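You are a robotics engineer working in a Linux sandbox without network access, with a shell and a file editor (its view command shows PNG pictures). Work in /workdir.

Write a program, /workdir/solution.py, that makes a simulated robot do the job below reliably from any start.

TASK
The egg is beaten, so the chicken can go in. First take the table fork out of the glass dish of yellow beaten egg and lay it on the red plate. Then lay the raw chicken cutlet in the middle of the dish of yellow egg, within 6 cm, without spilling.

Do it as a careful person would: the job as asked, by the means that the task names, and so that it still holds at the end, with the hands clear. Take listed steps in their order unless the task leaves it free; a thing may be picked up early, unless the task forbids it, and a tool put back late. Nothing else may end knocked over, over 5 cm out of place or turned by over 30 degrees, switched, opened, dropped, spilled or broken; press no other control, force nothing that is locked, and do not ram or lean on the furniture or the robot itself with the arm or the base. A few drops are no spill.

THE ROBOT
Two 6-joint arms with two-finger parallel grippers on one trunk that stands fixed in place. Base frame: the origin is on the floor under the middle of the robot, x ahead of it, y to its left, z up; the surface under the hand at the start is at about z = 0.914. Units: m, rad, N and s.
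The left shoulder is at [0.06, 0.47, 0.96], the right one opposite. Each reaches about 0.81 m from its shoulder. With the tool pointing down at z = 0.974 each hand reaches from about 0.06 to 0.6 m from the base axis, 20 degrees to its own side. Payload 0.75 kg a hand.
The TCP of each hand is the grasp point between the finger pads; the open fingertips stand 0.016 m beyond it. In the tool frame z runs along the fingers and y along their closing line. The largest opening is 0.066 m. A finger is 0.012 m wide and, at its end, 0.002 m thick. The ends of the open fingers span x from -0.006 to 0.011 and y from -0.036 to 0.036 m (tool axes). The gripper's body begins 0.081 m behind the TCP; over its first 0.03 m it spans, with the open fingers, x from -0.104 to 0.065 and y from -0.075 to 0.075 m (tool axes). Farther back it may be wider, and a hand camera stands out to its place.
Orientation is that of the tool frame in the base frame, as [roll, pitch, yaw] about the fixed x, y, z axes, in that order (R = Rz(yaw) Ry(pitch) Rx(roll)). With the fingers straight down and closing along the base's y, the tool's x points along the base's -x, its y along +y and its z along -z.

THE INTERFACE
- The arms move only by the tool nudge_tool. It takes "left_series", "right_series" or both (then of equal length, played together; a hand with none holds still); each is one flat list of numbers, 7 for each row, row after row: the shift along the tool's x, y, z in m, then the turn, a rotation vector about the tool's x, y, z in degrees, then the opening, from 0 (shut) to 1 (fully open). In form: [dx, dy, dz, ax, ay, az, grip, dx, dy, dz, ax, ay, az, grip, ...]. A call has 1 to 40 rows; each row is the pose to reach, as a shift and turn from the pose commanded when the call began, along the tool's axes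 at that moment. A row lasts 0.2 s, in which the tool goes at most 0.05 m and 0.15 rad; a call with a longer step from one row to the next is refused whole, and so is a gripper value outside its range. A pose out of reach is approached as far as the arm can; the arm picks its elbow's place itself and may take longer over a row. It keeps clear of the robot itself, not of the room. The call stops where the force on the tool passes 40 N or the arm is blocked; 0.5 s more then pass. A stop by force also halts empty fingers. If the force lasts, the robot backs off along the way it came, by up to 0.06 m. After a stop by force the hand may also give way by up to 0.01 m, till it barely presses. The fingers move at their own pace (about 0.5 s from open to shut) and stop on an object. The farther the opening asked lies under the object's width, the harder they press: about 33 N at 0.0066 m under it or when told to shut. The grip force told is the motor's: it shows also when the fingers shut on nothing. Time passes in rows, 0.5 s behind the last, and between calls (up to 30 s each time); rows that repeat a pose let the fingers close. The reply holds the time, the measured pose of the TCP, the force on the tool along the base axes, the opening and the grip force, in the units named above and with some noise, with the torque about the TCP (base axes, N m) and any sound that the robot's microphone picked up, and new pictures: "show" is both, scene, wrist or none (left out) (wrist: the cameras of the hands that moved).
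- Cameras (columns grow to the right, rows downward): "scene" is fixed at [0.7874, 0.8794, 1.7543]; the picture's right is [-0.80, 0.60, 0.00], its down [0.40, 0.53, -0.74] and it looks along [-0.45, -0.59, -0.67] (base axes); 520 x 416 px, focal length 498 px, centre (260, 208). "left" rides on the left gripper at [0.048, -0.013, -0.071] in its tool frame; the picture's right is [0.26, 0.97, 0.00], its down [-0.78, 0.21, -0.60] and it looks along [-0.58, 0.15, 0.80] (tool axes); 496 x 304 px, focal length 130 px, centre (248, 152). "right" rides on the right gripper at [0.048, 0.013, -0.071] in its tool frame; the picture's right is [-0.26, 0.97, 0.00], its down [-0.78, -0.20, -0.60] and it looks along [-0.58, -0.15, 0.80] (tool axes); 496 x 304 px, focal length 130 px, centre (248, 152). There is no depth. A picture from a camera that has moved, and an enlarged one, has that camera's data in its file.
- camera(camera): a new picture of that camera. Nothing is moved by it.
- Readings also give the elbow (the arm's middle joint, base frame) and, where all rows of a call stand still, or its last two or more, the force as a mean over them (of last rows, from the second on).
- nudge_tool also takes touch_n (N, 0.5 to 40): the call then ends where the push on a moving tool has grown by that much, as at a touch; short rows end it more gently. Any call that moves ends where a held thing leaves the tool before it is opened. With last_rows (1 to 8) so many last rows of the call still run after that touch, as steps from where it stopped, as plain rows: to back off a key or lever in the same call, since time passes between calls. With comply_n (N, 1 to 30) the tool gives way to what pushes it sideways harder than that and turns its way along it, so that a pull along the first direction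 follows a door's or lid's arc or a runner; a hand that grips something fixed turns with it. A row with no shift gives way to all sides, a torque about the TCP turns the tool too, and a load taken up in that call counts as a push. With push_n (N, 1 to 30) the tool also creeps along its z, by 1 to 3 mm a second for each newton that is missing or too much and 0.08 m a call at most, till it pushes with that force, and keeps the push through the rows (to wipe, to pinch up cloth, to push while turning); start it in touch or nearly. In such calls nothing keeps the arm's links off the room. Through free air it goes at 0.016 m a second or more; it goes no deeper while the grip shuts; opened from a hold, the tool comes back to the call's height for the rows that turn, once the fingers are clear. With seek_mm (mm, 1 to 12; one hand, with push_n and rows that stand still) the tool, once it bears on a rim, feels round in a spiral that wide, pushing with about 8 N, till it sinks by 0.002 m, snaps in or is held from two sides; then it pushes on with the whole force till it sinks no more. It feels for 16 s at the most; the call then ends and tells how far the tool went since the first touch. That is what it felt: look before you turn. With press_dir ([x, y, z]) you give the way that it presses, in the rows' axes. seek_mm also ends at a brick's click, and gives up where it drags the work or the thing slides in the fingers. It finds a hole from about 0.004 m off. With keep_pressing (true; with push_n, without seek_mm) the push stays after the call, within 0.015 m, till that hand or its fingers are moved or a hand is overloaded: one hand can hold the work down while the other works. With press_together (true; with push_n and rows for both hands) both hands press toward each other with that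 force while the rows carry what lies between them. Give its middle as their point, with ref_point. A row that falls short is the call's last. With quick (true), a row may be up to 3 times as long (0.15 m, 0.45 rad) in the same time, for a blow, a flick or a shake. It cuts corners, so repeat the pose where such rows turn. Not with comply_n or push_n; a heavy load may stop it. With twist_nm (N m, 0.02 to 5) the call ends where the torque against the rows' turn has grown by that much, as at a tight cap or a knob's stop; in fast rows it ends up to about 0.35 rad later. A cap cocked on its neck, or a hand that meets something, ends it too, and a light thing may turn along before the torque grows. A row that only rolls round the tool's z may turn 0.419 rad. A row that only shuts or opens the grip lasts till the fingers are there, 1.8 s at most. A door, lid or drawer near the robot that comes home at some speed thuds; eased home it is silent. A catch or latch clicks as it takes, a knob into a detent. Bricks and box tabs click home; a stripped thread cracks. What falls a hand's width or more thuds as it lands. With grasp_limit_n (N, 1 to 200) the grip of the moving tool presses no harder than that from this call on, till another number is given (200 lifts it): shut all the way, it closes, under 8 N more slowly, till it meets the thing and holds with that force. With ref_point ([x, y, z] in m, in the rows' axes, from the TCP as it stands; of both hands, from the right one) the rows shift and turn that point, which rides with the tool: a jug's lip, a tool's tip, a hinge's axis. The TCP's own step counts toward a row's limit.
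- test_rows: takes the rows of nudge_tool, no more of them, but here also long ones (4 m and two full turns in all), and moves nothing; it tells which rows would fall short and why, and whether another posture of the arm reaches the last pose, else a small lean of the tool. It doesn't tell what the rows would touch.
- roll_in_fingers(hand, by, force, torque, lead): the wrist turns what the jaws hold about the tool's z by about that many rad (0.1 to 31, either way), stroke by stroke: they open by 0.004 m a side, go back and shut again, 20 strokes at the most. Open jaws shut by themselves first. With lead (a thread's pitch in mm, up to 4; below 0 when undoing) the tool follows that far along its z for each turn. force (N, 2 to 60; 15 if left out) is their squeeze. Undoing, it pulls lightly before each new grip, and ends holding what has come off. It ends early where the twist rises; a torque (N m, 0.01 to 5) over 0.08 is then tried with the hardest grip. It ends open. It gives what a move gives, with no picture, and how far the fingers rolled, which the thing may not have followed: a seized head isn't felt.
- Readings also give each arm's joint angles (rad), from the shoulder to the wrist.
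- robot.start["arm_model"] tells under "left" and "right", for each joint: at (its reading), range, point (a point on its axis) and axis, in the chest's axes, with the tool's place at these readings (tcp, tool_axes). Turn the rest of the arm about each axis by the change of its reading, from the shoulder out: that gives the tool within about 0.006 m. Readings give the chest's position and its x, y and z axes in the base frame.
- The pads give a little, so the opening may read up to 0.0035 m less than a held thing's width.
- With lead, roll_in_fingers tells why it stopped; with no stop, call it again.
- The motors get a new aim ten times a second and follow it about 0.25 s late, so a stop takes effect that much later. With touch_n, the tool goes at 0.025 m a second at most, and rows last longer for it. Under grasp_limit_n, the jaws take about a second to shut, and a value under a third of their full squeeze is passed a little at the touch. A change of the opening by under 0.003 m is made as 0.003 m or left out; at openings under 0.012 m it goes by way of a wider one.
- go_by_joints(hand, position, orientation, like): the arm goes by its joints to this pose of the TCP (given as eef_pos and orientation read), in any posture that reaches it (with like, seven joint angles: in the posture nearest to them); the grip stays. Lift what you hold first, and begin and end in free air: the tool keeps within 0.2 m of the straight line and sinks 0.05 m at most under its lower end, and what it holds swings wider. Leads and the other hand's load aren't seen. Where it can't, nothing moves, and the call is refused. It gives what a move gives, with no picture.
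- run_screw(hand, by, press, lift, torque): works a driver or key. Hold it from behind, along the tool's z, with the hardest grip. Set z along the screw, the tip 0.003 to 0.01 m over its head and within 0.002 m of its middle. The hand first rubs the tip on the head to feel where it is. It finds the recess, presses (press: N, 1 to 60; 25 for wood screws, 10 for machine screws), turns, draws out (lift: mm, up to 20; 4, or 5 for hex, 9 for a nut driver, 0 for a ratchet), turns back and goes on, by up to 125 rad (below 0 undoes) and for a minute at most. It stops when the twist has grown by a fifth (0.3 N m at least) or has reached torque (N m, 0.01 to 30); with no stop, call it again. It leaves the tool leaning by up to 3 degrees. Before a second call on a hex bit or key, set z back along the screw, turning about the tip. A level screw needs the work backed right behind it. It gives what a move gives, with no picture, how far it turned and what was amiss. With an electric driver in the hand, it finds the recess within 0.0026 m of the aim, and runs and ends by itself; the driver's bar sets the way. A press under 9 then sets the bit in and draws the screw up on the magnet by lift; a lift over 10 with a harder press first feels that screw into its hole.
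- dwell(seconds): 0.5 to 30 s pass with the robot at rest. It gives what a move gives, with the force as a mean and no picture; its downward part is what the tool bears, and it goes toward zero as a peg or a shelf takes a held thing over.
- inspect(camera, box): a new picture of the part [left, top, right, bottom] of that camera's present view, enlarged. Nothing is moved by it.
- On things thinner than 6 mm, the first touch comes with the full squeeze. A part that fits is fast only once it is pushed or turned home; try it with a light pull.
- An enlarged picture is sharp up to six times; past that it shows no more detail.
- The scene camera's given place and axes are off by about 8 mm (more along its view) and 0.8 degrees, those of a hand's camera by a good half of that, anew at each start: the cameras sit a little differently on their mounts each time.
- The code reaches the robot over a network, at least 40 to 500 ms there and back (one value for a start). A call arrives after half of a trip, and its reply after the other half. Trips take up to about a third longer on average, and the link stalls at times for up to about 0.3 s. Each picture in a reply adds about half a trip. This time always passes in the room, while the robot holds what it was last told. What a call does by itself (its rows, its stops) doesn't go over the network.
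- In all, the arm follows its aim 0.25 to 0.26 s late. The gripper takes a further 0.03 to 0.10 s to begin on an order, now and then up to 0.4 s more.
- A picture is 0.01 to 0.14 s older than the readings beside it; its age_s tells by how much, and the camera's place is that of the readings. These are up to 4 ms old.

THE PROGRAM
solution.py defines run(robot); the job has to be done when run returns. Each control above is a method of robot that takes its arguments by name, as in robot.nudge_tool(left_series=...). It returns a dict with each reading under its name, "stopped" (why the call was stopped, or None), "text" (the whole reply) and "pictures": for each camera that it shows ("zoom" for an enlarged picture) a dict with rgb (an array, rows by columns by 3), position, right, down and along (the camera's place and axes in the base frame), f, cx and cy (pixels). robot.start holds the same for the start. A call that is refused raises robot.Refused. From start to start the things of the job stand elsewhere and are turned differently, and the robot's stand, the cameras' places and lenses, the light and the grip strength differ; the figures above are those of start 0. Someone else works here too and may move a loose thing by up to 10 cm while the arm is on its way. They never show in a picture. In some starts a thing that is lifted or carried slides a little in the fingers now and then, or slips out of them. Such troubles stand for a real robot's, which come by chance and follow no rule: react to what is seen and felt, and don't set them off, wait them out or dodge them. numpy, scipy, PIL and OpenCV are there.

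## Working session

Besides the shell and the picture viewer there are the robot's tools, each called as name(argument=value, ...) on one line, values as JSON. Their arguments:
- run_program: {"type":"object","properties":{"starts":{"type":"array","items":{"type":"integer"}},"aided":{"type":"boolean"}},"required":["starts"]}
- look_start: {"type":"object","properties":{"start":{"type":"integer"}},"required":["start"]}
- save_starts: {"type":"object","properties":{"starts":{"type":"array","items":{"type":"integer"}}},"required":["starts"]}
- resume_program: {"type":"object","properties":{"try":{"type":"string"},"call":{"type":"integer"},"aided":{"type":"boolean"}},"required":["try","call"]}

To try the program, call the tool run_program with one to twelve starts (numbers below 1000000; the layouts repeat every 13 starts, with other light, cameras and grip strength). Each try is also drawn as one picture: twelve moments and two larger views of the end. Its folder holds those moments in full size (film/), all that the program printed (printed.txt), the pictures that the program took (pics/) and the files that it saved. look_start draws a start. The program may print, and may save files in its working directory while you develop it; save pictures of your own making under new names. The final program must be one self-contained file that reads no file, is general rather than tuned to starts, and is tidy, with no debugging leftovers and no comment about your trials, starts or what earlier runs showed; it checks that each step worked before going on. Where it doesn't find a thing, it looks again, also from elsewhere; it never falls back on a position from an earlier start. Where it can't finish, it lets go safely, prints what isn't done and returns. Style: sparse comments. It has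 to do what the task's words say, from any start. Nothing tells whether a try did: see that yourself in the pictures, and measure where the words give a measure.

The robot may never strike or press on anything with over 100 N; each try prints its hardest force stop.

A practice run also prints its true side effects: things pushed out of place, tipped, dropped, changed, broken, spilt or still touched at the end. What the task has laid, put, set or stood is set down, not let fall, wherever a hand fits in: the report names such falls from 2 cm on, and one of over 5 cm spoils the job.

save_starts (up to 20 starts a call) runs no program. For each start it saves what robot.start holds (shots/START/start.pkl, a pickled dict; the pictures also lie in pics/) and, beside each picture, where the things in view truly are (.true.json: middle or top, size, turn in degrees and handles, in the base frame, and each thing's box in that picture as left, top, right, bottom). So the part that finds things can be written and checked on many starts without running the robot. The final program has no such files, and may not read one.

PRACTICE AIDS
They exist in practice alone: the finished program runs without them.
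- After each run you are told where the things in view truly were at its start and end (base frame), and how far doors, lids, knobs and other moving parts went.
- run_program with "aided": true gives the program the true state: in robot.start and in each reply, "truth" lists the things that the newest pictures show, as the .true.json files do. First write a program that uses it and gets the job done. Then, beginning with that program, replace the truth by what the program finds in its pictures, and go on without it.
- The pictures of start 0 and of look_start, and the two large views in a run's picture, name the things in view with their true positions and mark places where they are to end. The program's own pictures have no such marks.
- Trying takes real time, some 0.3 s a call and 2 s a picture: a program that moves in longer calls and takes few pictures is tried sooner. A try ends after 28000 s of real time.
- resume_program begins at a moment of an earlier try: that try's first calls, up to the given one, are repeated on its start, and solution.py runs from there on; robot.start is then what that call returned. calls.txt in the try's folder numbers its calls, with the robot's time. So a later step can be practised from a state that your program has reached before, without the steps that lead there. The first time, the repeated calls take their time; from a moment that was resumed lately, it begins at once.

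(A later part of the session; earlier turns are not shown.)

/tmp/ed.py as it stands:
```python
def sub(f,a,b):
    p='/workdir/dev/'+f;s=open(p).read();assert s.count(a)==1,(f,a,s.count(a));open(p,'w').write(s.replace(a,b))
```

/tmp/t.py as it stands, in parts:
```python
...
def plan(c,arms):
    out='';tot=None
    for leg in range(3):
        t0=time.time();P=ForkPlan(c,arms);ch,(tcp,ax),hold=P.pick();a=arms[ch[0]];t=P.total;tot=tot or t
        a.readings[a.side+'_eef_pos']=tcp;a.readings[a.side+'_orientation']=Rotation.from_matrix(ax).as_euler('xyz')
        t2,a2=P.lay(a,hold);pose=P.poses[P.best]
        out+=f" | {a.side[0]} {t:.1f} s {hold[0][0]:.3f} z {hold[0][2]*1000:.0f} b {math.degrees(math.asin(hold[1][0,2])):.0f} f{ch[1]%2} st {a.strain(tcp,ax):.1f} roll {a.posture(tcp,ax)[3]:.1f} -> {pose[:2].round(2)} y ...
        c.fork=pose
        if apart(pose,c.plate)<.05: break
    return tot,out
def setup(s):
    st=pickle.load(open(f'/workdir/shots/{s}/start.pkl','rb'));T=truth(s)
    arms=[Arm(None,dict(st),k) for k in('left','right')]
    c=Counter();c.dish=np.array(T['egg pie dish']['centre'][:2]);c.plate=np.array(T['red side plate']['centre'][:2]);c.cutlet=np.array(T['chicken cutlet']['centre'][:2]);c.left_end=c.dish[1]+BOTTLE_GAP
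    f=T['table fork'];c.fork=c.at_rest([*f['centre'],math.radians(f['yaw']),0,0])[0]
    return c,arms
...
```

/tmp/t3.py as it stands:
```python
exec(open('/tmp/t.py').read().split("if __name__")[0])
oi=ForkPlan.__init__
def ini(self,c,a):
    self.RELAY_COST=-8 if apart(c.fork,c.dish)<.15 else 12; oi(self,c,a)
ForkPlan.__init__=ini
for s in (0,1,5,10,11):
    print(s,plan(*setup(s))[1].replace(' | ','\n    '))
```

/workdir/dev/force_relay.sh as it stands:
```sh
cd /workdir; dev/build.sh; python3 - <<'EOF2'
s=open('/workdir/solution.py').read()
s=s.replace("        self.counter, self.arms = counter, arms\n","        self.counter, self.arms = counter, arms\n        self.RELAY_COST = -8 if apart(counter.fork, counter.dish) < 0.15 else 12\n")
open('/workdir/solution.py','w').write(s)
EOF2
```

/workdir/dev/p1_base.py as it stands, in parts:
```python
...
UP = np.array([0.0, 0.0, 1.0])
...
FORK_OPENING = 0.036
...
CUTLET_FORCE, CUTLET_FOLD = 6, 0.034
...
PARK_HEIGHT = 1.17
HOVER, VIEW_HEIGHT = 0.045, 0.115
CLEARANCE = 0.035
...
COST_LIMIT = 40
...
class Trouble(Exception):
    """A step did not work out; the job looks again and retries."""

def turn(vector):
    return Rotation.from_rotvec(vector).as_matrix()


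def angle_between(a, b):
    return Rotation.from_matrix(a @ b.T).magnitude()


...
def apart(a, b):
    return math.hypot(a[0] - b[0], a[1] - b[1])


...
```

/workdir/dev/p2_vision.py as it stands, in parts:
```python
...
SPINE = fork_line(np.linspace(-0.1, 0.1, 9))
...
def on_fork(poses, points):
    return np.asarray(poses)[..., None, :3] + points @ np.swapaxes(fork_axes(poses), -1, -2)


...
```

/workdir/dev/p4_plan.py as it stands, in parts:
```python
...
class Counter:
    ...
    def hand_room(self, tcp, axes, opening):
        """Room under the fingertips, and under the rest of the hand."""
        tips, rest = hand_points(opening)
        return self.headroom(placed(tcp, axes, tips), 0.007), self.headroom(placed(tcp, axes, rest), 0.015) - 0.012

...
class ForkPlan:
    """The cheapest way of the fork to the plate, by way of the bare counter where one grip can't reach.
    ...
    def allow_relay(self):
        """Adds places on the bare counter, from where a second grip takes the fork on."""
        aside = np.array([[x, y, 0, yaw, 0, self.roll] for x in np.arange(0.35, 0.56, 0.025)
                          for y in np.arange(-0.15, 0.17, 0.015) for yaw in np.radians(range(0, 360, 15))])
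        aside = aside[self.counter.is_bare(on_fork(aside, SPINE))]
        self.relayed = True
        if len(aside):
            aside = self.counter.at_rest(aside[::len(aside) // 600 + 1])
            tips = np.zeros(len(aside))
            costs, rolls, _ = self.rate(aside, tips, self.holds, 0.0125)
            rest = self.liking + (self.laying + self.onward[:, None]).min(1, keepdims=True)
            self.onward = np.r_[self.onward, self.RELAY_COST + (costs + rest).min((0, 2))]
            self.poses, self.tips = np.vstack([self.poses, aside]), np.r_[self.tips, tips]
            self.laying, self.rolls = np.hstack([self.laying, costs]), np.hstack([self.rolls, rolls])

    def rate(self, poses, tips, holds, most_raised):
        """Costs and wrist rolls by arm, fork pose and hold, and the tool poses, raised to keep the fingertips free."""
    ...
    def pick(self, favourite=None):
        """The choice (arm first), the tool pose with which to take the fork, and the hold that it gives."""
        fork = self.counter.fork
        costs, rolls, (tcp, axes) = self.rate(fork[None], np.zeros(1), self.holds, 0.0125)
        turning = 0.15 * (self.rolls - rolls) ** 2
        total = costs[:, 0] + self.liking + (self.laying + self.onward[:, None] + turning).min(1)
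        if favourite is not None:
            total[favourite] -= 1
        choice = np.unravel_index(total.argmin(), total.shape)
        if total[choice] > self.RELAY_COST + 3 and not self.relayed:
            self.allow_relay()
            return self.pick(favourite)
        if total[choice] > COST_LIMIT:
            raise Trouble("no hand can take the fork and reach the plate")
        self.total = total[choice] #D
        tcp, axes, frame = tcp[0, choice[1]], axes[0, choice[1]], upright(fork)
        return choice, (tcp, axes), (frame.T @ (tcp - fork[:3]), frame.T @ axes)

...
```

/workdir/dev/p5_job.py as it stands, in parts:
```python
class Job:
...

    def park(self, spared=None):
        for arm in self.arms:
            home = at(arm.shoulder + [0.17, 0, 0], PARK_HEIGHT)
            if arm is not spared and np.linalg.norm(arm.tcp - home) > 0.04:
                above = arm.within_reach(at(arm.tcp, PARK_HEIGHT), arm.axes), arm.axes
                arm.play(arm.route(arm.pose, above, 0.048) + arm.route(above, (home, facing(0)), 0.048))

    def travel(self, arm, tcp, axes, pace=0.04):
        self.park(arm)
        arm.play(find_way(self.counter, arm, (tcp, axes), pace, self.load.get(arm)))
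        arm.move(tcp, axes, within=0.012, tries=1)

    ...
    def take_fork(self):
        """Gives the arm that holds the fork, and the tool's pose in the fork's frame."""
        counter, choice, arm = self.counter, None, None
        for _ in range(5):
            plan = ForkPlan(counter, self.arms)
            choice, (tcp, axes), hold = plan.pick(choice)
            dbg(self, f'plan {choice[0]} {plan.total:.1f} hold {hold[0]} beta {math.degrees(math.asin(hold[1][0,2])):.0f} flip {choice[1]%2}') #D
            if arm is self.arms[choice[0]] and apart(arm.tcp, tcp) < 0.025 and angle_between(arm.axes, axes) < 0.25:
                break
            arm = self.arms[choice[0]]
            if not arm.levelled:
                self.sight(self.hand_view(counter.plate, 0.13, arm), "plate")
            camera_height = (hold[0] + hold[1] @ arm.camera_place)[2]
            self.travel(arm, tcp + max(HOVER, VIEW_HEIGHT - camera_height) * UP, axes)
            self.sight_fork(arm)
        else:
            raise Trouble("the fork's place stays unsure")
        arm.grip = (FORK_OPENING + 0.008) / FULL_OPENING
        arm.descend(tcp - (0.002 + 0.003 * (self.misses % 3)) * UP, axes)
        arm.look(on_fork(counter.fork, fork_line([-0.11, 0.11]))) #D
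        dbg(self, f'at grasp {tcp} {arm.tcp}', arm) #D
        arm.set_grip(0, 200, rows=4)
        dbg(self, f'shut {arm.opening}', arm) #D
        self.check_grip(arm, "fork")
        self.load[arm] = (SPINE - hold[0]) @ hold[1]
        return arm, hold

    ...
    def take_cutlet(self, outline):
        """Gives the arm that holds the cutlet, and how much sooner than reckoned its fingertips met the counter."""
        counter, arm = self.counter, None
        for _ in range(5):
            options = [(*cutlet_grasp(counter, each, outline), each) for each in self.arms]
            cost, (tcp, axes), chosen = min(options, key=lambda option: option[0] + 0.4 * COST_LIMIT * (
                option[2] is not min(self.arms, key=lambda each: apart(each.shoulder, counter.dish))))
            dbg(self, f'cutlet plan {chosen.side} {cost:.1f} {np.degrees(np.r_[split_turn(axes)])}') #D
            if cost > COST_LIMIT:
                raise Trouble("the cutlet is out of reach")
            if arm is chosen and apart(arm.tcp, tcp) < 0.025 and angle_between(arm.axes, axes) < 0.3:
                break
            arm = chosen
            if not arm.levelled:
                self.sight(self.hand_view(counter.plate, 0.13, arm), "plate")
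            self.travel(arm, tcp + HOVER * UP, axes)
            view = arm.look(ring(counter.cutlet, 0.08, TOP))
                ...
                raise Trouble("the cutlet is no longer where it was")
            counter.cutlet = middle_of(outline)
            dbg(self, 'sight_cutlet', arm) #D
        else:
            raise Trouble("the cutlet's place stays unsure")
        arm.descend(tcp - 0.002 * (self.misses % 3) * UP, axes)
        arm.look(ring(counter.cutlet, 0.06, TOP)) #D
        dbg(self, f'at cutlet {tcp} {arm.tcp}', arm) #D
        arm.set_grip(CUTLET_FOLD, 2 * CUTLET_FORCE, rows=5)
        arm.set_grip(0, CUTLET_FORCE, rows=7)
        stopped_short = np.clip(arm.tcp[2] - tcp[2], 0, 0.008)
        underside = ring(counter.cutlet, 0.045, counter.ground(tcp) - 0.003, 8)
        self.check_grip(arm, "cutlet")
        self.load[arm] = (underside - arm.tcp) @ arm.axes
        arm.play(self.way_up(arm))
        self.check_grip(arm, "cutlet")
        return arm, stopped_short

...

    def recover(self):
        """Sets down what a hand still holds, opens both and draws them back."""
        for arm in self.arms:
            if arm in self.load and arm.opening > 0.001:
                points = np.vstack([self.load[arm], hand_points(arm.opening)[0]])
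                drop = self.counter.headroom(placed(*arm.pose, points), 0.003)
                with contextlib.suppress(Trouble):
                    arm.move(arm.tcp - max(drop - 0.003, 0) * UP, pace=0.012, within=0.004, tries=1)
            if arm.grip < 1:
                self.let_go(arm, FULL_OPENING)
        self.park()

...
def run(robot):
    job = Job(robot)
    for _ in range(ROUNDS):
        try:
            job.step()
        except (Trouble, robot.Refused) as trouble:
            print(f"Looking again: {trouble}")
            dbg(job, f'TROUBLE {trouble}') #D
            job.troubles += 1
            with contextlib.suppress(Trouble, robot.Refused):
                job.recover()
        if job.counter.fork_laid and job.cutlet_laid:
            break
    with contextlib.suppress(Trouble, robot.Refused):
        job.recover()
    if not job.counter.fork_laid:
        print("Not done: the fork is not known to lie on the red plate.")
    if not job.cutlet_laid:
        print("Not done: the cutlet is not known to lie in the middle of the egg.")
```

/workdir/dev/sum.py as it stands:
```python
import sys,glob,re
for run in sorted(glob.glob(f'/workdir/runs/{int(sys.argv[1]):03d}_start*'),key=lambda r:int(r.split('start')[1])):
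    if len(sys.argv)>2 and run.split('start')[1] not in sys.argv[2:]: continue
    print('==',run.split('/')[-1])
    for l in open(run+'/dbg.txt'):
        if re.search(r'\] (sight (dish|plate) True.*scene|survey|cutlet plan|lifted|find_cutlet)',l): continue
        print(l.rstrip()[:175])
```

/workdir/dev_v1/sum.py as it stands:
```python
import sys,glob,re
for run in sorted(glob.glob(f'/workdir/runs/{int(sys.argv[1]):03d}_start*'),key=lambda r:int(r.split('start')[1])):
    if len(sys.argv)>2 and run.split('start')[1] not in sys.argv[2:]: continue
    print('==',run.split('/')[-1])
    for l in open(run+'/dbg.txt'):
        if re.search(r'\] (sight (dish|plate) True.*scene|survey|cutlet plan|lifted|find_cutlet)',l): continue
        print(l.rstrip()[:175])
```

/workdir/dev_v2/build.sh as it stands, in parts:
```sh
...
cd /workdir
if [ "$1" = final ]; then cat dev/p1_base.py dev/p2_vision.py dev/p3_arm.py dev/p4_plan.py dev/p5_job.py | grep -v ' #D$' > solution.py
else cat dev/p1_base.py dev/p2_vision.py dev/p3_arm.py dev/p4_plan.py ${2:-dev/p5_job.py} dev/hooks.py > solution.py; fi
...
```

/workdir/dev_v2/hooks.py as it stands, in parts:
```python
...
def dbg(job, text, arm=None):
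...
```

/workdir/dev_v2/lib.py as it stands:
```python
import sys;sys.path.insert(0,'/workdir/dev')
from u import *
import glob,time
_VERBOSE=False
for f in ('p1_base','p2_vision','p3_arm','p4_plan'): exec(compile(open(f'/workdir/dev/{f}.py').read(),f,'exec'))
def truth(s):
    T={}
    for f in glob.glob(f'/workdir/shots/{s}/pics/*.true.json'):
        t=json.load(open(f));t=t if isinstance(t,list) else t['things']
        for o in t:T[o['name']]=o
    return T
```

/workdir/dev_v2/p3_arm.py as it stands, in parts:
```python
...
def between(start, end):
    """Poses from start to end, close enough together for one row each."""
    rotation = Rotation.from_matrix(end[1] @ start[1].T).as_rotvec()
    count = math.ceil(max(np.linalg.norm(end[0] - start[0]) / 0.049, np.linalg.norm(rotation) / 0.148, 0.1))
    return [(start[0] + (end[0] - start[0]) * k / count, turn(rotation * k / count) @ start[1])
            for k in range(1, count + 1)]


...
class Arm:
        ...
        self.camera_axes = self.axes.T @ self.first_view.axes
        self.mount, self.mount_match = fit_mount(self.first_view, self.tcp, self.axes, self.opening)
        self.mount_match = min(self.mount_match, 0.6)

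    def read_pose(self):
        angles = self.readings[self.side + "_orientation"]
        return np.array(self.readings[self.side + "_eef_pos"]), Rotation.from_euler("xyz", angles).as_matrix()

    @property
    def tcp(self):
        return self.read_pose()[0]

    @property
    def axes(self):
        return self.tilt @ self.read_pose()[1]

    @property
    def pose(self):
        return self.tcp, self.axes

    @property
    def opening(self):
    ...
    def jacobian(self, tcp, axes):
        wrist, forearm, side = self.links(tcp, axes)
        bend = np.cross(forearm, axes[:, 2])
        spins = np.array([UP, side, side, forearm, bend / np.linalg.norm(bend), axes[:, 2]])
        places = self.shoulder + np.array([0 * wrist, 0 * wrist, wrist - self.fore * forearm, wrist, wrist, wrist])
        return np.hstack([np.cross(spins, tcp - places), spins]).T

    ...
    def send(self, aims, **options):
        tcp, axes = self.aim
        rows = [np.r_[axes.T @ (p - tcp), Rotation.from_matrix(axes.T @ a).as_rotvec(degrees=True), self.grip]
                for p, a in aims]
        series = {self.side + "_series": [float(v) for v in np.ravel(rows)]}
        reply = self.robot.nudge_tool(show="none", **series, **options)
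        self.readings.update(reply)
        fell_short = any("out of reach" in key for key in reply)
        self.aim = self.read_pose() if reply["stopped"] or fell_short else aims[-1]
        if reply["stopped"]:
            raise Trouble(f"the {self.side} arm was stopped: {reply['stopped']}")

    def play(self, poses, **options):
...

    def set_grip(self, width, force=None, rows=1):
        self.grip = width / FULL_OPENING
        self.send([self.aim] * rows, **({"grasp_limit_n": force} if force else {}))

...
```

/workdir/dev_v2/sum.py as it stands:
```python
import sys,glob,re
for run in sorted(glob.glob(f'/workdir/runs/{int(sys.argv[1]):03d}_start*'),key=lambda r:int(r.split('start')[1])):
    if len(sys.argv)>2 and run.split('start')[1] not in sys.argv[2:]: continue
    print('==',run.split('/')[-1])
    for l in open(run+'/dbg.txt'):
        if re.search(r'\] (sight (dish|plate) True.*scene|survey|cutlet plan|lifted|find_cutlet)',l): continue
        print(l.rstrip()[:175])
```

```bash
cd /workdir; python3 dev/sum.py 24 11 | cut -c1-170 | head -24; python3 dev/sum.py 24 18 23 | cut -c1-170
```

```text
== 024_start11
[6 14s] sight dish True dish_err [ 2. -4.] left tilt [0.3 0.7] mm 0.88
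[9 18s] find_fork [0.5034 0.1811 0.964  3.2677 0.3678 0.086 ] 0.73 | fork [0.495, 0.185, 0.963] -3.019 21
[9 18s] plan 0 0.9 hold [-0.0657  0.     -0.0004] beta -5 flip 0
[11 30s] sight dish False dish_err [ 2. -4.] left tilt [0.3 0.7] mm 0.88
[11 30s] sight_fork [0.4935 0.1831 0.9608 3.2383 0.3777 0.162 ] 0.77 seen 1.00 | fork [0.495, 0.185, 0.963] -3.019 21
[11 30s] plan 0 -0.3 hold [-0.0657 -0.     -0.0004] beta -5 flip 0
[14 36s] at grasp [0.5544 0.189  0.9846] [0.5545 0.1877 0.979 ] | fork [0.495, 0.185, 0.963] -3.019 21 F [17.8, -13.6, 2.4]
[15 38s] shut 0.0106 | fork [0.494, 0.185, 0.963] -3.019 21
[18 41s] lay [0.425  0.045  0.922  0.2618 0.     0.    ] tip 0 -0.2
[24 55s] slid_fork 0.0106 30.1 leg 10 | fork [0.39, 0.126, 1.051] -2.094 19
[28 60s] lay [0.425 0.03  0.922 0.    0.    0.   ] tip 0 -1.4
[43 90s] sight plate False plate_err [ 6. -1.] left tilt [0.3 0.7] mm 0.88
[44 90s] lay [0.425 0.03  0.922 0.    0.    0.   ] tip 0 -2.7
[47 98s] pivot_fork 5 6.1 0.0109 | fork [0.419, 0.037, 0.967] 0.035 30
[48 100s] pivot_fork 3 2.6 0.0109 | fork [0.428, 0.038, 0.934] 0.052 24
[49 102s] pivot_fork 1 2.7 0.0109 | fork [0.428, 0.038, 0.934] 0.052 24
[50 102s] at lay [0.3593 0.03   0.9352] [0.3604 0.0305 0.9334] 0.0109 | fork [0.428, 0.038, 0.934] 0.052 24 F [-0.5, 3.7, 3.9]
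[57 113s] find_fork [ 0.4279  0.0379  0.9226  0.0909 -0.01   -0.1921] 0.34 | fork [0.428, 0.042, 0.922] 0.105 1
[59 121s] sight dish True dish_err [ 3. -7.] left tilt [0.5 0.7] mm 0.88
[59 121s] find_fork [ 0.4264  0.0353  0.9222  0.0744 -0.0028 -0.1408] 0.51 | fork [0.428, 0.042, 0.922] 0.105 1
[59 121s] plan 1 4.0 hold [-0.0688 -0.      0.0075] beta 45 flip 0
[62 133s] sight plate True plate_err [ 4. -7.] right tilt [ 2.2 -1.4] mm 0.90
[64 136s] sight_fork [ 0.4536  0.0403  0.925   0.0894 -0.0094 -0.1003] 0.44 seen 1.00 | fork [0.428, 0.042, 0.922] 0.105 1
== 024_start18
[6 14s] sight dish True dish_err [ 0. -3.] left tilt [0.7 2. ] mm 0.89
[9 18s] find_fork [0.5269 0.2488 0.9623 3.0732 0.3514 0.2117] 0.60 | fork [0.524, 0.251, 0.963] 3.054 21
[9 18s] plan 0 -0.1 hold [-0.066  -0.     -0.0004] beta 0 flip 1
[12 27s] sight dish False dish_err [ 1. -3.] left tilt [0.7 2. ] mm 0.89
[12 27s] sight_fork [ 0.5266  0.2446  0.9641  3.0861  0.3716 -0.0711] 0.26 seen 0.56 | fork [0.524, 0.251, 0.963] 3.054 21
[12 27s] plan 0 -1.1 hold [-0.066   0.     -0.0004] beta 0 flip 1
[15 33s] at grasp [0.5882 0.2412 0.9877] [0.5901 0.2433 0.975 ] | fork [0.524, 0.251, 0.963] 3.054 21 F [19.6, -10.2, 2.0]
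[16 35s] shut 0.0094 | fork [0.524, 0.251, 0.963] 3.054 21
[19 39s] lay [0.425  0.12   0.922  0.2618 0.     0.    ] tip 0 -2.0
[27 57s] slid_fork 0.0 23.7 leg 12 | fork [0.429, 0.198, 1.007] 1.344 94
[32 75s] back_fork 0.0 | fork [0.517, 0.261, 0.964] 3.054 93
[32 75s] TROUBLE the fork is not between the fingers
[40 88s] sight dish False dish_err [ 3. -4.] left tilt [0.7 2. ] mm 0.89
[40 88s] find_fork [0.5141 0.2624 0.9574 2.9776 0.3055 0.0799] 0.36 | fork [0.513, 0.264, 0.947] 2.950 162
[40 88s] plan 0 0.4 hold [-0.0676 -0.      0.0045] beta 0 flip 1
[42 96s] sight dish False dish_err [ 3. -4.] left tilt [0.7 2. ] mm 0.89
[42 96s] sight_fork [0.4854 0.2631 0.9518 3.0026 0.2506 0.1299] 0.24 seen 0.33 | fork [0.513, 0.264, 0.947] 2.950 162
[42 96s] plan 0 1.4 hold [0.0226 0.     0.0036] beta 20 flip 1
[44 100s] sight dish True dish_err [ 1. -7.] left tilt [-0.9  1.3] mm 0.89
[44 100s] sight_fork [ 0.5106  0.2616  0.9586  2.9974  0.3243 -0.1809] 0.44 seen 1.00 | fork [0.513, 0.264, 0.947] 2.950 162
[44 100s] plan 0 -0.2 hold [-0.0669 -0.      0.0022] beta 0 flip 1
[46 105s] sight dish False dish_err [ 1. -7.] left tilt [-0.9  1.3] mm 0.89
[46 105s] sight_fork [ 0.5046  0.2581  0.9575  2.9912  0.3067 -0.0715] 0.25 seen 0.44 | fork [0.513, 0.264, 0.947] 2.950 162
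[46 105s] plan 0 -0.8 hold [-0.0675  0.      0.0043] beta 0 flip 1
[49 111s] at grasp [0.567  0.2487 0.9821] [0.5669 0.2485 0.9849] | fork [0.513, 0.264, 0.947] 2.950 162 F [9.4, -4.8, 16.1]
[50 113s] shut 0.0133 | fork [0.509, 0.261, 0.947] 2.915 162
[53 117s] lay [0.425  0.09   0.922  0.5236 0.     0.    ] tip 0 -2.9
[69 148s] sight plate True plate_err [1. 3.] left tilt [1.2 2. ] mm 0.89
[69 148s] lay [0.425  0.105  0.922  0.2618 0.     0.    ] tip 0 -3.6
[74 158s] pivot_fork 5 6.5 0.0138 | fork [0.425, 0.107, 0.919] 0.227 176
[75 160s] pivot_fork 3 4.3 0.0139 | fork [0.425, 0.107, 0.919] 0.227 176
[76 162s] pivot_fork 1 3.3 0.0141 | fork [0.425, 0.107, 0.919] 0.227 176
[77 162s] at lay [0.3598 0.0875 0.935 ] [0.3594 0.0881 0.9303] 0.0141 | fork [0.425, 0.107, 0.919] 0.227 176 F [2.6, -3.6, 6.3]
[84 175s] find_fork [ 0.4225  0.1024  0.9223  0.2478 -0.0044  0.1589] 0.24 | fork [0.425, 0.107, 0.918] 0.227 175
[86 183s] find_fork [ 0.424   0.1023  0.9235  0.2406 -0.0032 -0.2522] 0.42 | fork [0.425, 0.107, 0.918] 0.227 175
[86 183s] plan 1 4.0 hold [-0.0688  0.      0.0063] beta 45 flip 0
[89 196s] sight plate True plate_err [2. 5.] right tilt [2.3 2.5] mm 0.88
[91 199s] sight_fork [ 0.4022  0.1126  0.9225  0.2927 -0.0009 -0.0086] 0.30 seen 0.78 | fork [0.425, 0.107, 0.918] 0.227 175
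[91 199s] plan 1 3.4 hold [-0.0688 -0.      0.0071] beta 45 flip 0
[95 207s] at grasp [0.3363 0.0927 0.9296] [0.335  0.0949 0.9378] | fork [0.425, 0.107, 0.918] 0.227 175 F [-2.8, 3.9, 13.7]
[96 209s] shut 0.0146 | fork [0.426, 0.107, 0.918] 0.244 175
[99 212s] lay [ 0.4987 -0.0787  0.9477  0.3491  0.0314  0.    ] tip 0 0.3
[107 223s] sight plate True plate_err [-5. 15.] right tilt [1.7 3.7] mm 0.88
[107 223s] lay [ 0.4914 -0.0687  0.9477  0.3491  0.0314  0.    ] tip 0 0.4
[110 230s] pivot_fork 5 7.0 0.0151 | fork [0.513, -0.079, 0.938] 0.279 180
[111 232s] pivot_fork 3 4.5 0.0155 | fork [0.513, -0.079, 0.938] 0.279 180
[112 235s] pivot_fork 1 3.4 0.0156 | fork [0.513, -0.079, 0.938] 0.279 180
[113 235s] at lay [ 0.4269 -0.0922  0.9638] [ 0.4249 -0.0915  0.9622] 0.0156 | fork [0.513, -0.079, 0.938] 0.279 180 F [0.1, -0.3, 3.7]
[120 245s] find_fork [ 0.5163 -0.0788  0.9469  0.2878  0.0017 -0.0842] 0.80 | fork [0.513, -0.079, 0.938] 0.279 179
[123 254s] sight_cutlet cutlet_err [ -0. -10.]
[127 258s] at cutlet [ 0.3971 -0.0026  0.9316] [ 0.3969 -0.0038  0.9366] | fork [0.513, -0.079, 0.938] 0.279 179 F [0.8, -1.4, 16.5]
  [128] l 5 [0.3862, -0.0126, 0.9357] [-5.3, 7.3, -1.7] 0.0333 3.0 stopped in row 5 (left hand): the held thing left the tool; the commanded pose is now the measured one
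[128 264s] TROUBLE the left arm was stopped: stopped in row 5 (left hand): the held thing left the tool; the commanded pose is now the measured one
[136 280s] sight plate True plate_err [4. 2.] left tilt [1.8 1.5] mm 0.89
[136 280s] find_fork [ 0.4945 -0.0885  0.9458  0.3223  0.0287 -0.1876] 0.22 | fork [0.513, -0.079, 0.938] 0.279 179
[140 288s] sight_cutlet cutlet_err [-1. -9.]
[143 292s] at cutlet [ 0.3869 -0.0128  0.9316] [ 0.3872 -0.0144  0.936 ] | fork [0.513, -0.079, 0.938] 0.279 179 F [1.7, -3.5, 14.8]
[148 306s] sight dish True dish_err [-2.  1.] left tilt [1.8 1.9] mm 0.89
[152 311s] at egg [0.4373 0.3104 0.9422] [0.437  0.3103 0.946 ] 0.0265 | fork [0.513, -0.079, 0.938] 0.279 179 F [1.1, 0.2, 6.0]
[160 327s] sight plate True plate_err [4. 3.] left tilt [1.8 1.3] mm 0.89
[160 327s] find_fork [ 0.5199 -0.0801  0.939   0.352  -0.0254  3.1574] 0.40 | fork [0.513, -0.079, 0.938] 0.279 179
[162 333s] sight dish True dish_err [-0.  1.] left tilt [1.4 2.3] mm 0.89
== 024_start23
[6 10s] sight dish True dish_err [ 4. -1.] left tilt [-0.1 -0.6] mm 0.90
[9 14s] find_fork [ 0.4688  0.3155  0.9248  0.7991 -0.1073  3.2865] 0.29 | fork [0.53, 0.344, 0.963] -2.443 21
[11 20s] sight dish True dish_err [ 5. -1.] left tilt [-0.2 -0.8] mm 0.90
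[11 20s] find_fork [0.5378 0.3407 0.962  3.8018 0.356  0.0766] 0.49 | fork [0.53, 0.344, 0.963] -2.443 21
[11 20s] plan 0 -0.4 hold [-0.0657 -0.     -0.0004] beta -5 flip 0
[14 34s] sight dish False dish_err [ 5. -1.] left tilt [-0.2 -0.8] mm 0.90
[14 34s] sight_fork [0.5292 0.3469 0.9598 3.7938 0.3846 0.1235] 0.90 seen 1.00 | fork [0.53, 0.344, 0.963] -2.443 21
[14 34s] plan 0 -1.5 hold [-0.0657  0.     -0.0004] beta -5 flip 0
[17 40s] at grasp [0.5777 0.3839 0.9841] [0.5786 0.3854 0.9855] | fork [0.53, 0.344, 0.963] -2.443 21 F [19.2, -6.2, 3.9]
[18 42s] shut 0.0137 | fork [0.53, 0.344, 0.962] -2.426 21
[21 46s] lay [0.45  0.135 0.922 0.    0.    0.   ] tip 0 -1.2
[38 79s] sight plate False plate_err [1. 1.] left tilt [-0.2 -0.8] mm 0.90
[39 79s] lay [0.425  0.12   0.922  0.5236 0.     0.    ] tip 0 -2.6
[42 86s] sight plate False plate_err [1. 1.] left tilt [-0.2 -0.8] mm 0.90
[43 86s] lay [0.425  0.12   0.922  0.5236 0.     0.    ] tip 0 -2.6
[46 93s] pivot_fork 5 6.0 0.014 | fork [0.423, 0.123, 0.928] 0.576 9
[47 95s] pivot_fork 3 3.2 0.014 | fork [0.423, 0.123, 0.928] 0.576 9
[48 98s] pivot_fork 1 3.2 0.014 | fork [0.423, 0.123, 0.928] 0.576 9
[49 98s] at lay [0.3681 0.0872 0.9354] [0.3673 0.0878 0.9301] 0.014 | fork [0.423, 0.123, 0.928] 0.576 9 F [3.8, -4.3, 6.7]
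[56 110s] find_fork [0.4244 0.1214 0.9222 0.5544 0.0011 0.1455] 0.25 | fork [0.423, 0.122, 0.922] 0.559 1
[58 118s] find_fork [ 0.4269  0.1202  0.9232  0.4966  0.0074 -0.1662] 0.65 | fork [0.423, 0.122, 0.922] 0.559 1
[58 118s] plan 1 3.4 hold [-0.0689 -0.      0.0059] beta 45 flip 0
[61 130s] sight plate True plate_err [ 2. -5.] right tilt [-0.4 -1.6] mm 0.89
[63 133s] sight_fork [ 0.4323  0.1178  0.9232  0.5181  0.0236 -0.0543] 0.27 seen 0.89 | fork [0.423, 0.122, 0.922] 0.559 1
[63 133s] plan 1 2.1 hold [-0.069   0.      0.0049] beta 45 flip 0
[66 140s] at grasp [0.3725 0.0837 0.9297] [0.3741 0.0842 0.9307] | fork [0.423, 0.122, 0.922] 0.559 1 F [1.1, 11.6, 15.5]
[67 142s] shut 0.0129 | fork [0.424, 0.121, 0.922] 0.559 1
[70 146s] lay [ 0.5295 -0.0849  0.9477  0.1745  0.0314  0.    ] tip 0 0.3
[79 158s] sight plate True plate_err [ 4. -9.] right tilt [-0.3 -1.2] mm 0.89
[79 158s] lay [ 0.5313 -0.0885  0.9477  0.1745  0.0314  0.    ] tip 0 0.3
[82 165s] pivot_fork 5 6.1 0.0133 | fork [0.519, -0.082, 0.949] 0.209 4
[83 167s] pivot_fork 3 3.5 0.0137 | fork [0.519, -0.082, 0.948] 0.209 4
[84 169s] pivot_fork 1 3.1 0.0137 | fork [0.52, -0.082, 0.949] 0.209 4
[85 169s] at lay [ 0.4635 -0.1004  0.9638] [ 0.4628 -0.1013  0.9616] 0.0137 | fork [0.52, -0.082, 0.949] 0.209 4 F [2.3, 2.6, 5.2]
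[92 180s] find_fork [ 0.5186 -0.0819  0.9474  0.1979  0.0622 -0.042 ] 0.67 | fork [0.519, -0.083, 0.947] 0.209 3
[96 190s] sight_cutlet cutlet_err [ 4. -3.]
[99 194s] at cutlet [0.4022 0.006  0.9316] [0.4029 0.0067 0.9331] | fork [0.519, -0.083, 0.947] 0.209 3 F [4.9, -6.3, 15.4]
  [100] l 5 [0.4123, 0.012, 0.9326] [8.8, -10.6, 3.1] 0.0335 2.7 stopped in row 3 (left hand): the held thing left the tool; the commanded pose is now the measured one
[100 198s] TROUBLE the left arm was stopped: stopped in row 3 (left hand): the held thing left the tool; the commanded pose is now the measured one
[107 208s] find_fork [ 0.5199 -0.0817  0.9474  0.1965  0.0664 -0.0387] 0.64 | fork [0.519, -0.083, 0.947] 0.209 3
[110 218s] sight_cutlet cutlet_err [ 3. -2.]
[113 221s] at cutlet [0.4121 0.0103 0.9316] [0.4131 0.0091 0.9333] | fork [0.519, -0.083, 0.947] 0.209 3 F [2.8, -4.0, 6.2]
[118 235s] sight dish True dish_err [3. 0.] left tilt [-0.6 -0.7] mm 0.90
[121 240s] at egg [0.4377 0.3272 0.9422] [0.4363 0.326  0.9434] 0.0269 | fork [0.519, -0.083, 0.947] 0.209 3 F [3.5, -1.5, 6.1]
[127 251s] sight dish False dish_err [3. 0.] scene
[129 255s] sight dish True dish_err [10. -5.] left tilt [-0.6 -0.4] mm 0.90
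[131 260s] find_fork [ 0.5198 -0.0816  0.9476  0.1965  0.0676 -0.0292] 0.65 | fork [0.519, -0.083, 0.947] 0.209 3
```

```bash
cd /workdir; export OMP_NUM_THREADS=1 OPENBLAS_NUM_THREADS=1; python3 dev/mkbench2.py '024*'; python3 dev/bench.py 24:11:64 24:18:91 24:23:63 24:18:42 24:18:136 24:18:12 | cut -c1-150; cat > /tmp/t4.py <<'EOF'
exec(open('/tmp/t.py').read().split("if __name__")[0])
c,arms=setup(11);c.dish+=[.003,-.007];c.plate+=[.004,-.007]
for f in ([0.4264,0.0353,0.9222,0.0744,-0.0028,-0.1408],[0.4536,0.0403,0.925,0.0894,-0.0094,-0.1003]):
    c.fork=np.array(f);P=ForkPlan(c,arms)
    costs,rolls,(tcp,axes)=P.rate(c.fork[None],np.zeros(1),P.holds,.0125)
    print(np.sort(costs.ravel())[:5],[x.round(3).max() for x in c.hand_room(tcp,axes,FORK_OPENING)])
EOF
python3 /tmp/t4.py
```

```text
runs/024_start11 7
runs/024_start18 11
runs/024_start23 7
runs/024_start26 8
24:11:64   right sight al0 vis 0.8 m 0.44 BAD roll -0.1/0.0 z 0.922 up 0.36 at-true 0.33  0.9s
24:18:12   left  sight al0 vis 0.5 m 0.26 OK  roll -0.0/0.0 z 0.963 up 0.24 at-true 0.26 e [-1. -4.  4.] [-0. -8.  1.] 0.9s
24:18:42   left  sight al0 vis 0.5 m 0.25 BAD roll 0.2/3.1 z 0.947 up 0.25 at-true 0.08  0.9s
24:18:91   right sight al0 vis 0.8 m 0.30 BAD roll -0.0/3.1 z 0.918 up 0.18 at-true 0.16  0.9s
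24:18:136  left  find_ al1 vis 0.9 m 0.22 BAD roll -0.2/3.1 z 0.938 up 0.23 at-true 0.18  2.8s
24:23:63   right sight al1 vis 0.8 m 0.28 BAD roll -0.0/0.0 z 0.922 up 0.24 at-true 0.28  0.8s
[2.2605 2.3306 2.4056 2.4106 2.4182] [np.float64(0.0), np.float64(0.013)]
[81.378  81.9141 81.9283 82.6191 82.6343] [np.float64(0.0), np.float64(0.009)]
```

View /workdir/view/a.png

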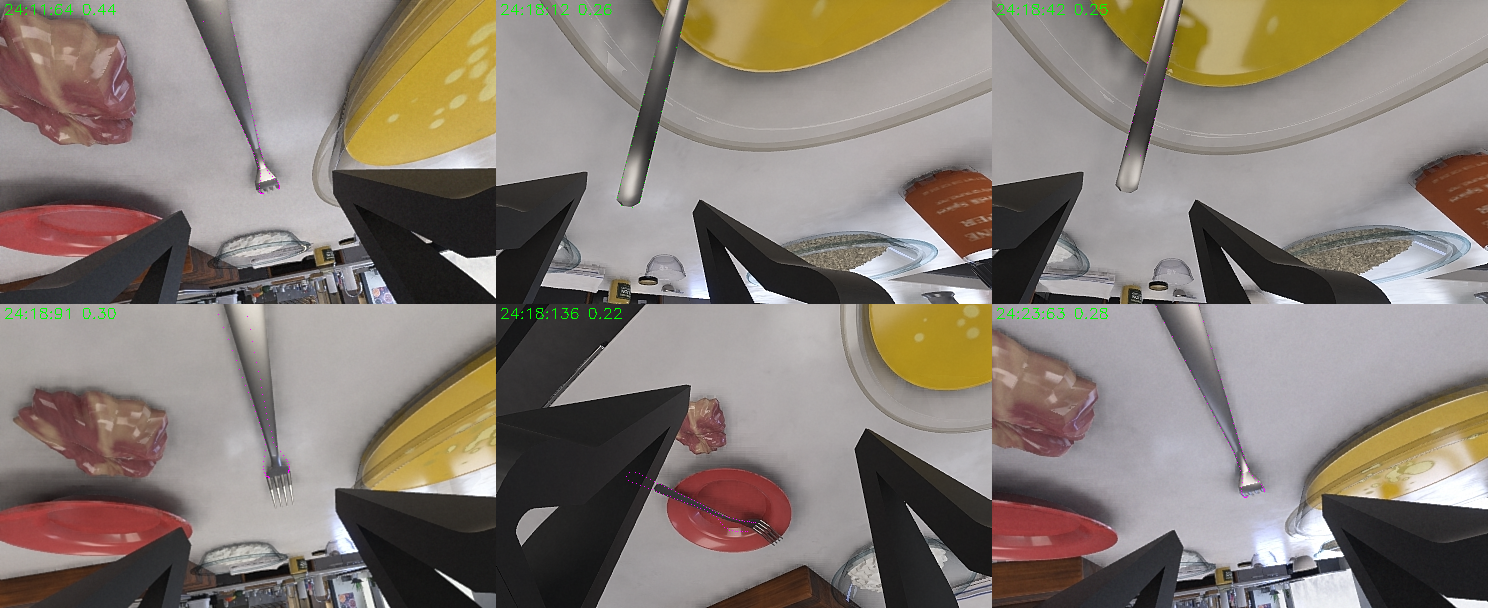

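```bash
cd /workdir; export OMP_NUM_THREADS=1 OPENBLAS_NUM_THREADS=1; cat > /tmp/e8.py <<'EOF'
exec(open('/tmp/ed.py').read())
sub('p5_job.py','''            if arm is self.arms[choice[0]] and apart(arm.tcp, tcp) < 0.025 and angle_between(arm.axes, axes) < 0.25:
                break
''','''            camera_height = (hold[0] + hold[1] @ self.arms[choice[0]].camera_place)[2] + HOVER
            hover = tcp + HOVER * UP + max(VIEW_HEIGHT - camera_height, 0) / hold[1][2, 2] * axes[:, 2]
            if arm is self.arms[choice[0]] and apart(arm.tcp, hover) < 0.03 and angle_between(arm.axes, axes) < 0.25:
                break
''')
sub('p5_job.py','''            camera_height = (hold[0] + hold[1] @ arm.camera_place)[2]
            self.travel(arm, tcp + max(HOVER, VIEW_HEIGHT - camera_height) * UP, axes)
''','''            self.travel(arm, hover, axes)
''')
sub('p1_base.py','HOVER, VIEW_HEIGHT = 0.045, 0.115','HOVER, VIEW_HEIGHT = 0.045, 0.1')
sub('p1_base.py','''def turn(vector):''','''class Slip(Trouble):
    """The held thing has left the fingers."""


def turn(vector):''')
sub('p3_arm.py','''            raise Trouble(f"the {self.side} arm was stopped: {reply['stopped']}")
''','''            kind = Slip if "left the tool" in reply["stopped"] else Trouble
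            raise kind(f"the {self.side} arm {reply['stopped']}")
''')
sub('p3_arm.py','''    def set_grip(self''','''    def relax(self):
        """Stops pressing on what the tool may have met."""
        tcp, axes = self.read_pose()
        ahead = self.jacobian(tcp, axes) @ self.sag
        self.send(between(self.aim, (tcp + ahead[:3], turn(ahead[3:]) @ axes)))

    def set_grip(self''')
sub('p5_job.py','''        arm.set_grip(CUTLET_FOLD, 2 * CUTLET_FORCE, rows=5)
''','''        arm.relax()
        with contextlib.suppress(Slip):
            arm.set_grip(CUTLET_FOLD, 2 * CUTLET_FORCE, rows=4)
        dbg(self, f'fold {arm.opening} {arm.squeeze} {arm.tcp}', arm) #D
''')
sub('p5_job.py','''    def recover(self):
''','''    def recover(self, slipped=False):
''')
sub('p5_job.py','if arm in self.load and arm.opening > 0.001:','if arm in self.load and not slipped:')
sub('p5_job.py','''            with contextlib.suppress(Trouble, robot.Refused):
                job.recover()
        if''','''            with contextlib.suppress(Trouble, robot.Refused):
                job.recover(isinstance(trouble, Slip))
        if''')
# cost limit
sub('p4_plan.py','''        """The choice (arm first), the tool pose with which to take the fork, and the hold that it gives."""''','''        """The cost, the choice (arm first), the tool pose with which to take the fork, and the hold that it gives."""''')
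sub('p4_plan.py','''        if total[choice] > COST_LIMIT:
            raise Trouble("no hand can take the fork and reach the plate")
        self.total = total[choice] #D
''','')
sub('p4_plan.py','return choice, (tcp, axes), (frame.T','return total[choice], choice, (tcp, axes), (frame.T')
sub('p5_job.py','''            choice, (tcp, axes), hold = plan.pick(choice)
''','''            cost, choice, (tcp, axes), hold = plan.pick(choice)
''')
sub('p5_job.py','''{plan.total:.1f} hold''','''{cost:.1f} hold''')
sub('p5_job.py','''            camera_height = (hold''','''            if cost > self.cost_limit:
                raise Trouble("no hand can take the fork and reach the plate")
            camera_height = (hold''')
sub('p5_job.py','if cost > COST_LIMIT:','if cost > self.cost_limit:')
sub('p5_job.py','''    def park(self, spared=None):''','''    @property
    def cost_limit(self):
        """After setbacks a tighter or more strained pose is accepted."""
        return COST_LIMIT * min(1 + self.troubles / 2, 3)

    def park(self, spared=None):''')
sub('p4_plan.py','''            self.onward = np.r_[self.onward, self.RELAY_COST + (costs + rest).min((0, 2))]
''','''            from_dish = np.linalg.norm(on_fork(aside, SPINE)[:, 1, :2] - self.counter.dish, axis=1)
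            crowding = ((0.22 - from_dish).clip(0) / 0.025) ** 2
            self.onward = np.r_[self.onward, self.RELAY_COST + crowding + (costs + rest).min((0, 2))]
''')
EOF
python3 /tmp/e8.py; sed -i 's/ch,(tcp,ax),hold=P.pick();a=arms\[ch\[0\]\];t=P.total/t,ch,(tcp,ax),hold=P.pick();a=arms[ch[0]]/' /tmp/t.py; python3 /tmp/t3.py;  bash dev/force_relay.sh
```

```text
0 
    l -0.6 s -0.066 z -0 b 0 f1 st 0.0 roll -0.4 -> [0.43 0.07] yaw 30 off 0.253 tip 0 lean 0 st 0.6 cut 0.08 1.9s
    r 3.8 s -0.068 z 9 b 25 f0 st 0.4 roll 0.7 -> [ 0.46 -0.17] yaw 10 off 0.028 tip 0 lean 23 st 0.0 cut 0.14 1.3s
1 
    l -1.9 s -0.066 z -0 b 0 f0 st 0.0 roll 1.3 -> [0.43 0.1 ] yaw 15 off 0.125 tip 0 lean 0 st 0.1 cut 0.08 1.5s
    l 3.6 s -0.067 z 9 b 15 f0 st 0.0 roll -1.4 -> [0.48 0.02] yaw 320 off 0.028 tip 0 lean 13 st 0.3 cut 0.09 1.0s
5 
    l -0.0 s -0.066 z -0 b 0 f1 st 0.5 roll -0.4 -> [0.43 0.12] yaw 15 off 0.217 tip 0 lean 0 st 0.0 cut 0.11 1.5s
    r 4.9 s -0.069 z 8 b 45 f0 st 1.0 roll 1.3 -> [ 0.5  -0.08] yaw 10 off 0.028 tip 0 lean 43 st 0.0 cut 0.09 1.1s
10 
    l -0.5 s -0.066 z -0 b 0 f0 st 0.1 roll 2.1 -> [0.43 0.07] yaw 345 off 0.198 tip 0 lean 0 st 0.0 cut 0.08 1.3s
    l 5.0 s -0.069 z 8 b 40 f0 st 0.0 roll -1.4 -> [ 0.54 -0.05] yaw 300 off 0.028 tip 0 lean 38 st 0.4 cut 0.09 1.2s
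11 
    l 1.3 s -0.066 z -0 b 0 f1 st 0.6 roll -0.7 -> [0.43 0.04] yaw 15 off 0.221 tip 0 lean 0 st 0.8 cut 0.07 1.2s
    r 3.8 s -0.068 z 9 b 25 f0 st 0.4 roll 1.0 -> [ 0.48 -0.16] yaw 0 off 0.028 tip 0 lean 23 st 0.0 cut 0.11 1.0s
1340 solution.py
```

run_program(starts=[11,18,23], aided=true)

```text
start 11: the program ran to its end; ended at 202 s after 111 calls; force stops 0; side effects: none; picture: runs/025_start11/film.png
truly, at the start (base frame, m): table fork middle [0.495, 0.185, 0.963], turned -173.0 degrees; red side plate middle [0.503, -0.162, 0.928], turned 11.0 degrees; chicken cutlet middle [0.357, -0.05, 0.921]; egg pie dish middle [0.406, 0.217, 0.94], turned -139.0 degrees; nozzle cap middle [0.336, 0.552, 1.096], turned -80.0 degrees; oil squeeze bottle middle [0.336, 0.552, 1.0], turned -80.0 degrees; vinegar squeeze bottle middle [0.395, 0.56, 0.972], turned -80.0 degrees; cayenne jar lid middle [0.559, 0.516, 1.014], turned -38.0 degrees; lid middle [0.354, 0.626, 1.109], turned -90.0 degrees; cayenne pepper jar middle [0.559, 0.516, 0.966], turned -38.0 degrees
truly, at the end (base frame, m): table fork middle [0.463, -0.158, 0.946], turned 2.0 degrees; red side plate middle [0.503, -0.162, 0.928], turned 11.0 degrees; chicken cutlet middle [0.41, 0.213, 0.926]; egg pie dish middle [0.406, 0.217, 0.94], turned -139.0 degrees; nozzle cap middle [0.336, 0.552, 1.096], turned -80.0 degrees; lid middle [0.354, 0.626, 1.109], turned -90.0 degrees; oil squeeze bottle middle [0.336, 0.552, 1.0], turned -80.0 degrees; olive oil bottle middle [0.354, 0.626, 1.015], turned -90.0 degrees; vinegar squeeze bottle middle [0.395, 0.56, 0.972], turned -80.0 degrees; cayenne jar lid middle [0.559, 0.516, 1.014], turned -38.0 degrees; cayenne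 pepper jar middle [0.559, 0.516, 0.966], turned -38.0 degrees
truly, parts that move: utensil unit top drawer slides from 0 (shut) to 460 (open) mm: 0 at the start, 0 to 0 on the way, 0 at the end

start 18: the program ran to its end; ended at 252 s after 126 calls; force stops 0; side effects: none; picture: runs/025_start18/film.png
truly, at the start (base frame, m): table fork middle [0.524, 0.251, 0.963], turned 175.0 degrees; red side plate middle [0.523, -0.074, 0.928], turned -127.0 degrees; chicken cutlet middle [0.407, 0.0, 0.921]; egg pie dish middle [0.444, 0.301, 0.94], turned -151.0 degrees; lid middle [0.404, 0.676, 1.109], turned -90.0 degrees; olive oil bottle middle [0.404, 0.676, 1.015], turned -90.0 degrees; nozzle cap middle [0.386, 0.602, 1.096], turned -80.0 degrees; oil squeeze bottle middle [0.386, 0.602, 1.0], turned -80.0 degrees; nozzle cap middle [0.445, 0.61, 1.041], turned -80.0 degrees; vinegar squeeze bottle middle [0.445, 0.61, 0.972], turned -80.0 degrees; cayenne jar lid middle [0.61, 0.566, 1.014], turned -38.0 degrees; cayenne pepper jar middle [0.61, 0.566, 0.966], turned -38.0 degrees
truly, at the end (base frame, m): table fork middle [0.517, -0.052, 0.949], turned -73.0 degrees; red side plate middle [0.523, -0.074, 0.928], turned -127.0 degrees; chicken cutlet middle [0.445, 0.303, 0.926]; egg pie dish middle [0.444, 0.301, 0.94], turned -151.0 degrees; nozzle cap middle [0.386, 0.602, 1.096], turned -80.0 degrees; oil squeeze bottle middle [0.386, 0.602, 1.0], turned -80.0 degrees; lid middle [0.404, 0.676, 1.109], turned -90.0 degrees; nozzle cap middle [0.445, 0.61, 1.041], turned -80.0 degrees; olive oil bottle middle [0.404, 0.676, 1.015], turned -90.0 degrees; vinegar squeeze bottle middle [0.445, 0.61, 0.972], turned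 -80.0 degrees; cayenne jar lid middle [0.61, 0.566, 1.014], turned -38.0 degrees
truly, parts that move: utensil unit top drawer slides from 0 (shut) to 460 (open) mm: 0 at the start, 0 to 0 on the way, 0 at the end
Looking again: the fork does not show where it was

start 23: the program ran to its end; ended at 234 s after 123 calls; force stops 0; side effects: none; picture: runs/025_start23/film.png
truly, at the start (base frame, m): table fork middle [0.53, 0.344, 0.963], turned -140.0 degrees; red side plate middle [0.555, -0.075, 0.928], turned -49.0 degrees; chicken cutlet middle [0.407, 0.0, 0.921]; egg pie dish middle [0.438, 0.323, 0.94], turned -107.0 degrees; lid middle [0.404, 0.676, 1.109], turned -90.0 degrees; nozzle cap middle [0.386, 0.602, 1.096], turned -80.0 degrees; olive oil bottle middle [0.404, 0.676, 1.015], turned -90.0 degrees; oil squeeze bottle middle [0.386, 0.602, 1.0], turned -80.0 degrees; nozzle cap middle [0.445, 0.61, 1.041], turned -80.0 degrees; vinegar squeeze bottle middle [0.445, 0.61, 0.972], turned -80.0 degrees; cayenne jar lid middle [0.609, 0.566, 1.014], turned -38.0 degrees
truly, at the end (base frame, m): table fork middle [0.531, -0.08, 0.949], turned 12.0 degrees; red side plate middle [0.555, -0.075, 0.928], turned -49.0 degrees; chicken cutlet middle [0.444, 0.318, 0.926]; egg pie dish middle [0.438, 0.323, 0.94], turned -107.0 degrees; nozzle cap middle [0.386, 0.602, 1.096], turned -80.0 degrees; oil squeeze bottle middle [0.386, 0.602, 1.0], turned -80.0 degrees; lid middle [0.404, 0.676, 1.109], turned -90.0 degrees; nozzle cap middle [0.445, 0.61, 1.041], turned -80.0 degrees; olive oil bottle middle [0.404, 0.676, 1.015], turned -90.0 degrees; vinegar squeeze bottle middle [0.445, 0.61, 0.972], turned -80.0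 degrees; cayenne jar lid middle [0.609, 0.566, 1.014], turned -38.0 degrees; cayenne pepper jar middle [0.609, 0.566, 0.966], turned -38.0 degrees
truly, parts that move: utensil unit top drawer slides from 0 (shut) to 460 (open) mm: 0 at the start, 0 to 0 on the way, 0 at the end
```

```bash
cd /workdir; python3 dev/sum.py 25 | grep -E '==|sight_fork|TROUBLE|plan|fold|slid|back_|shut' | cut -c1-130; python3 dev/cv.py 25 25
```

```text
== 025_start11
[9 18s] plan 0 1.9 hold [-0.0657  0.     -0.0004] beta -5 flip 0
[11 30s] sight_fork [0.4933 0.1832 0.9596 3.2396 0.3613 0.1676] 0.73 seen 1.00 | fork [0.495, 0.185, 0.963] -3.019 21
[11 30s] plan 0 0.8 hold [-0.0657 -0.     -0.0004] beta -5 flip 0
[15 38s] shut 0.0109 | fork [0.494, 0.185, 0.963] -3.019 21
[16 39s] slid_fork 0.0128 0.7 leg 2 | fork [0.499, 0.186, 0.974] -3.037 28
[20 45s] back_fork 0.0115 | fork [0.495, 0.187, 0.963] -3.037 20
[55 104s] plan 1 4.2 hold [-0.0672  0.      0.0098] beta 20 flip 0
[59 116s] sight_fork [ 0.4399  0.0483  0.9246  0.2647  0.0132 -0.0466] 0.51 seen 1.00 | fork [0.424, 0.049, 0.922] 0.262 1
[59 116s] plan 1 1.7 hold [-0.0675  0.      0.0056] beta 20 flip 0
[63 123s] shut 0.0125 | fork [0.424, 0.049, 0.922] 0.279 1
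[96 175s] fold 0.0333 2.9 [ 0.3442 -0.0512  0.9356]
== 025_start18
[9 18s] plan 0 -0.1 hold [-0.066   0.     -0.0004] beta 0 flip 1
[12 28s] sight_fork [ 0.524   0.2447  0.9643  3.0829  0.3877 -0.0322] 0.27 seen 0.56 | fork [0.524, 0.251, 0.963] 3.054 21
[12 28s] plan 0 -1.2 hold [-0.066  -0.     -0.0004] beta 0 flip 1
[17 36s] shut 0.0105 | fork [0.524, 0.25, 0.963] 3.037 21
[18 38s] slid_fork 0.0111 32.7 leg 2 | fork [0.527, 0.249, 0.974] 3.037 28
[22 44s] back_fork 0.0111 | fork [0.524, 0.252, 0.964] 3.019 18
[57 114s] plan 1 4.3 hold [-0.0688 -0.      0.0059] beta 45 flip 0
[62 129s] sight_fork [0.4626 0.1467 0.9238 0.2364 0.007  0.093 ] 0.23 seen 1.00 | fork [0.426, 0.123, 0.922] 0.227 1
[62 129s] TROUBLE the fork does not show where it was
[67 144s] plan 0 4.4 hold [-0.0689 -0.      0.0052] beta 45 flip 0
[69 153s] sight_fork [0.4112 0.1128 0.9228 0.2253 0.0443 0.0942] 0.49 seen 1.00 | fork [0.426, 0.123, 0.922] 0.227 1
[69 153s] plan 0 3.0 hold [-0.0691  0.      0.004 ] beta 45 flip 0
[73 161s] shut 0.0139 | fork [0.427, 0.119, 0.922] 0.244 1
[111 224s] fold 0.0342 3.0 [ 0.3999 -0.0006  0.9358]
== 025_start23
[11 20s] plan 0 -0.4 hold [-0.066   0.     -0.0004] beta 0 flip 0
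[13 30s] sight_fork [0.5294 0.3471 0.9609 3.7941 0.3866 0.1259] 0.93 seen 1.00 | fork [0.53, 0.344, 0.963] -2.443 21
[13 30s] plan 0 -1.6 hold [-0.066   0.     -0.0004] beta 0 flip 0
[17 38s] shut 0.0121 | fork [0.528, 0.345, 0.963] -2.426 20
[61 116s] plan 1 3.4 hold [-0.0689 -0.      0.0058] beta 45 flip 0
[66 132s] sight_fork [ 0.4261  0.1112  0.9254  0.5086  0.0102 -0.0925] 0.55 seen 1.00 | fork [0.424, 0.121, 0.922] 0.541 1
[66 132s] plan 1 1.6 hold [-0.0689 -0.      0.0036] beta 45 flip 0
[71 141s] shut 0.0137 | fork [0.424, 0.121, 0.922] 0.541 1
[105 197s] fold 0.0331 3.0 [0.4047 0.0078 0.933 ]
```

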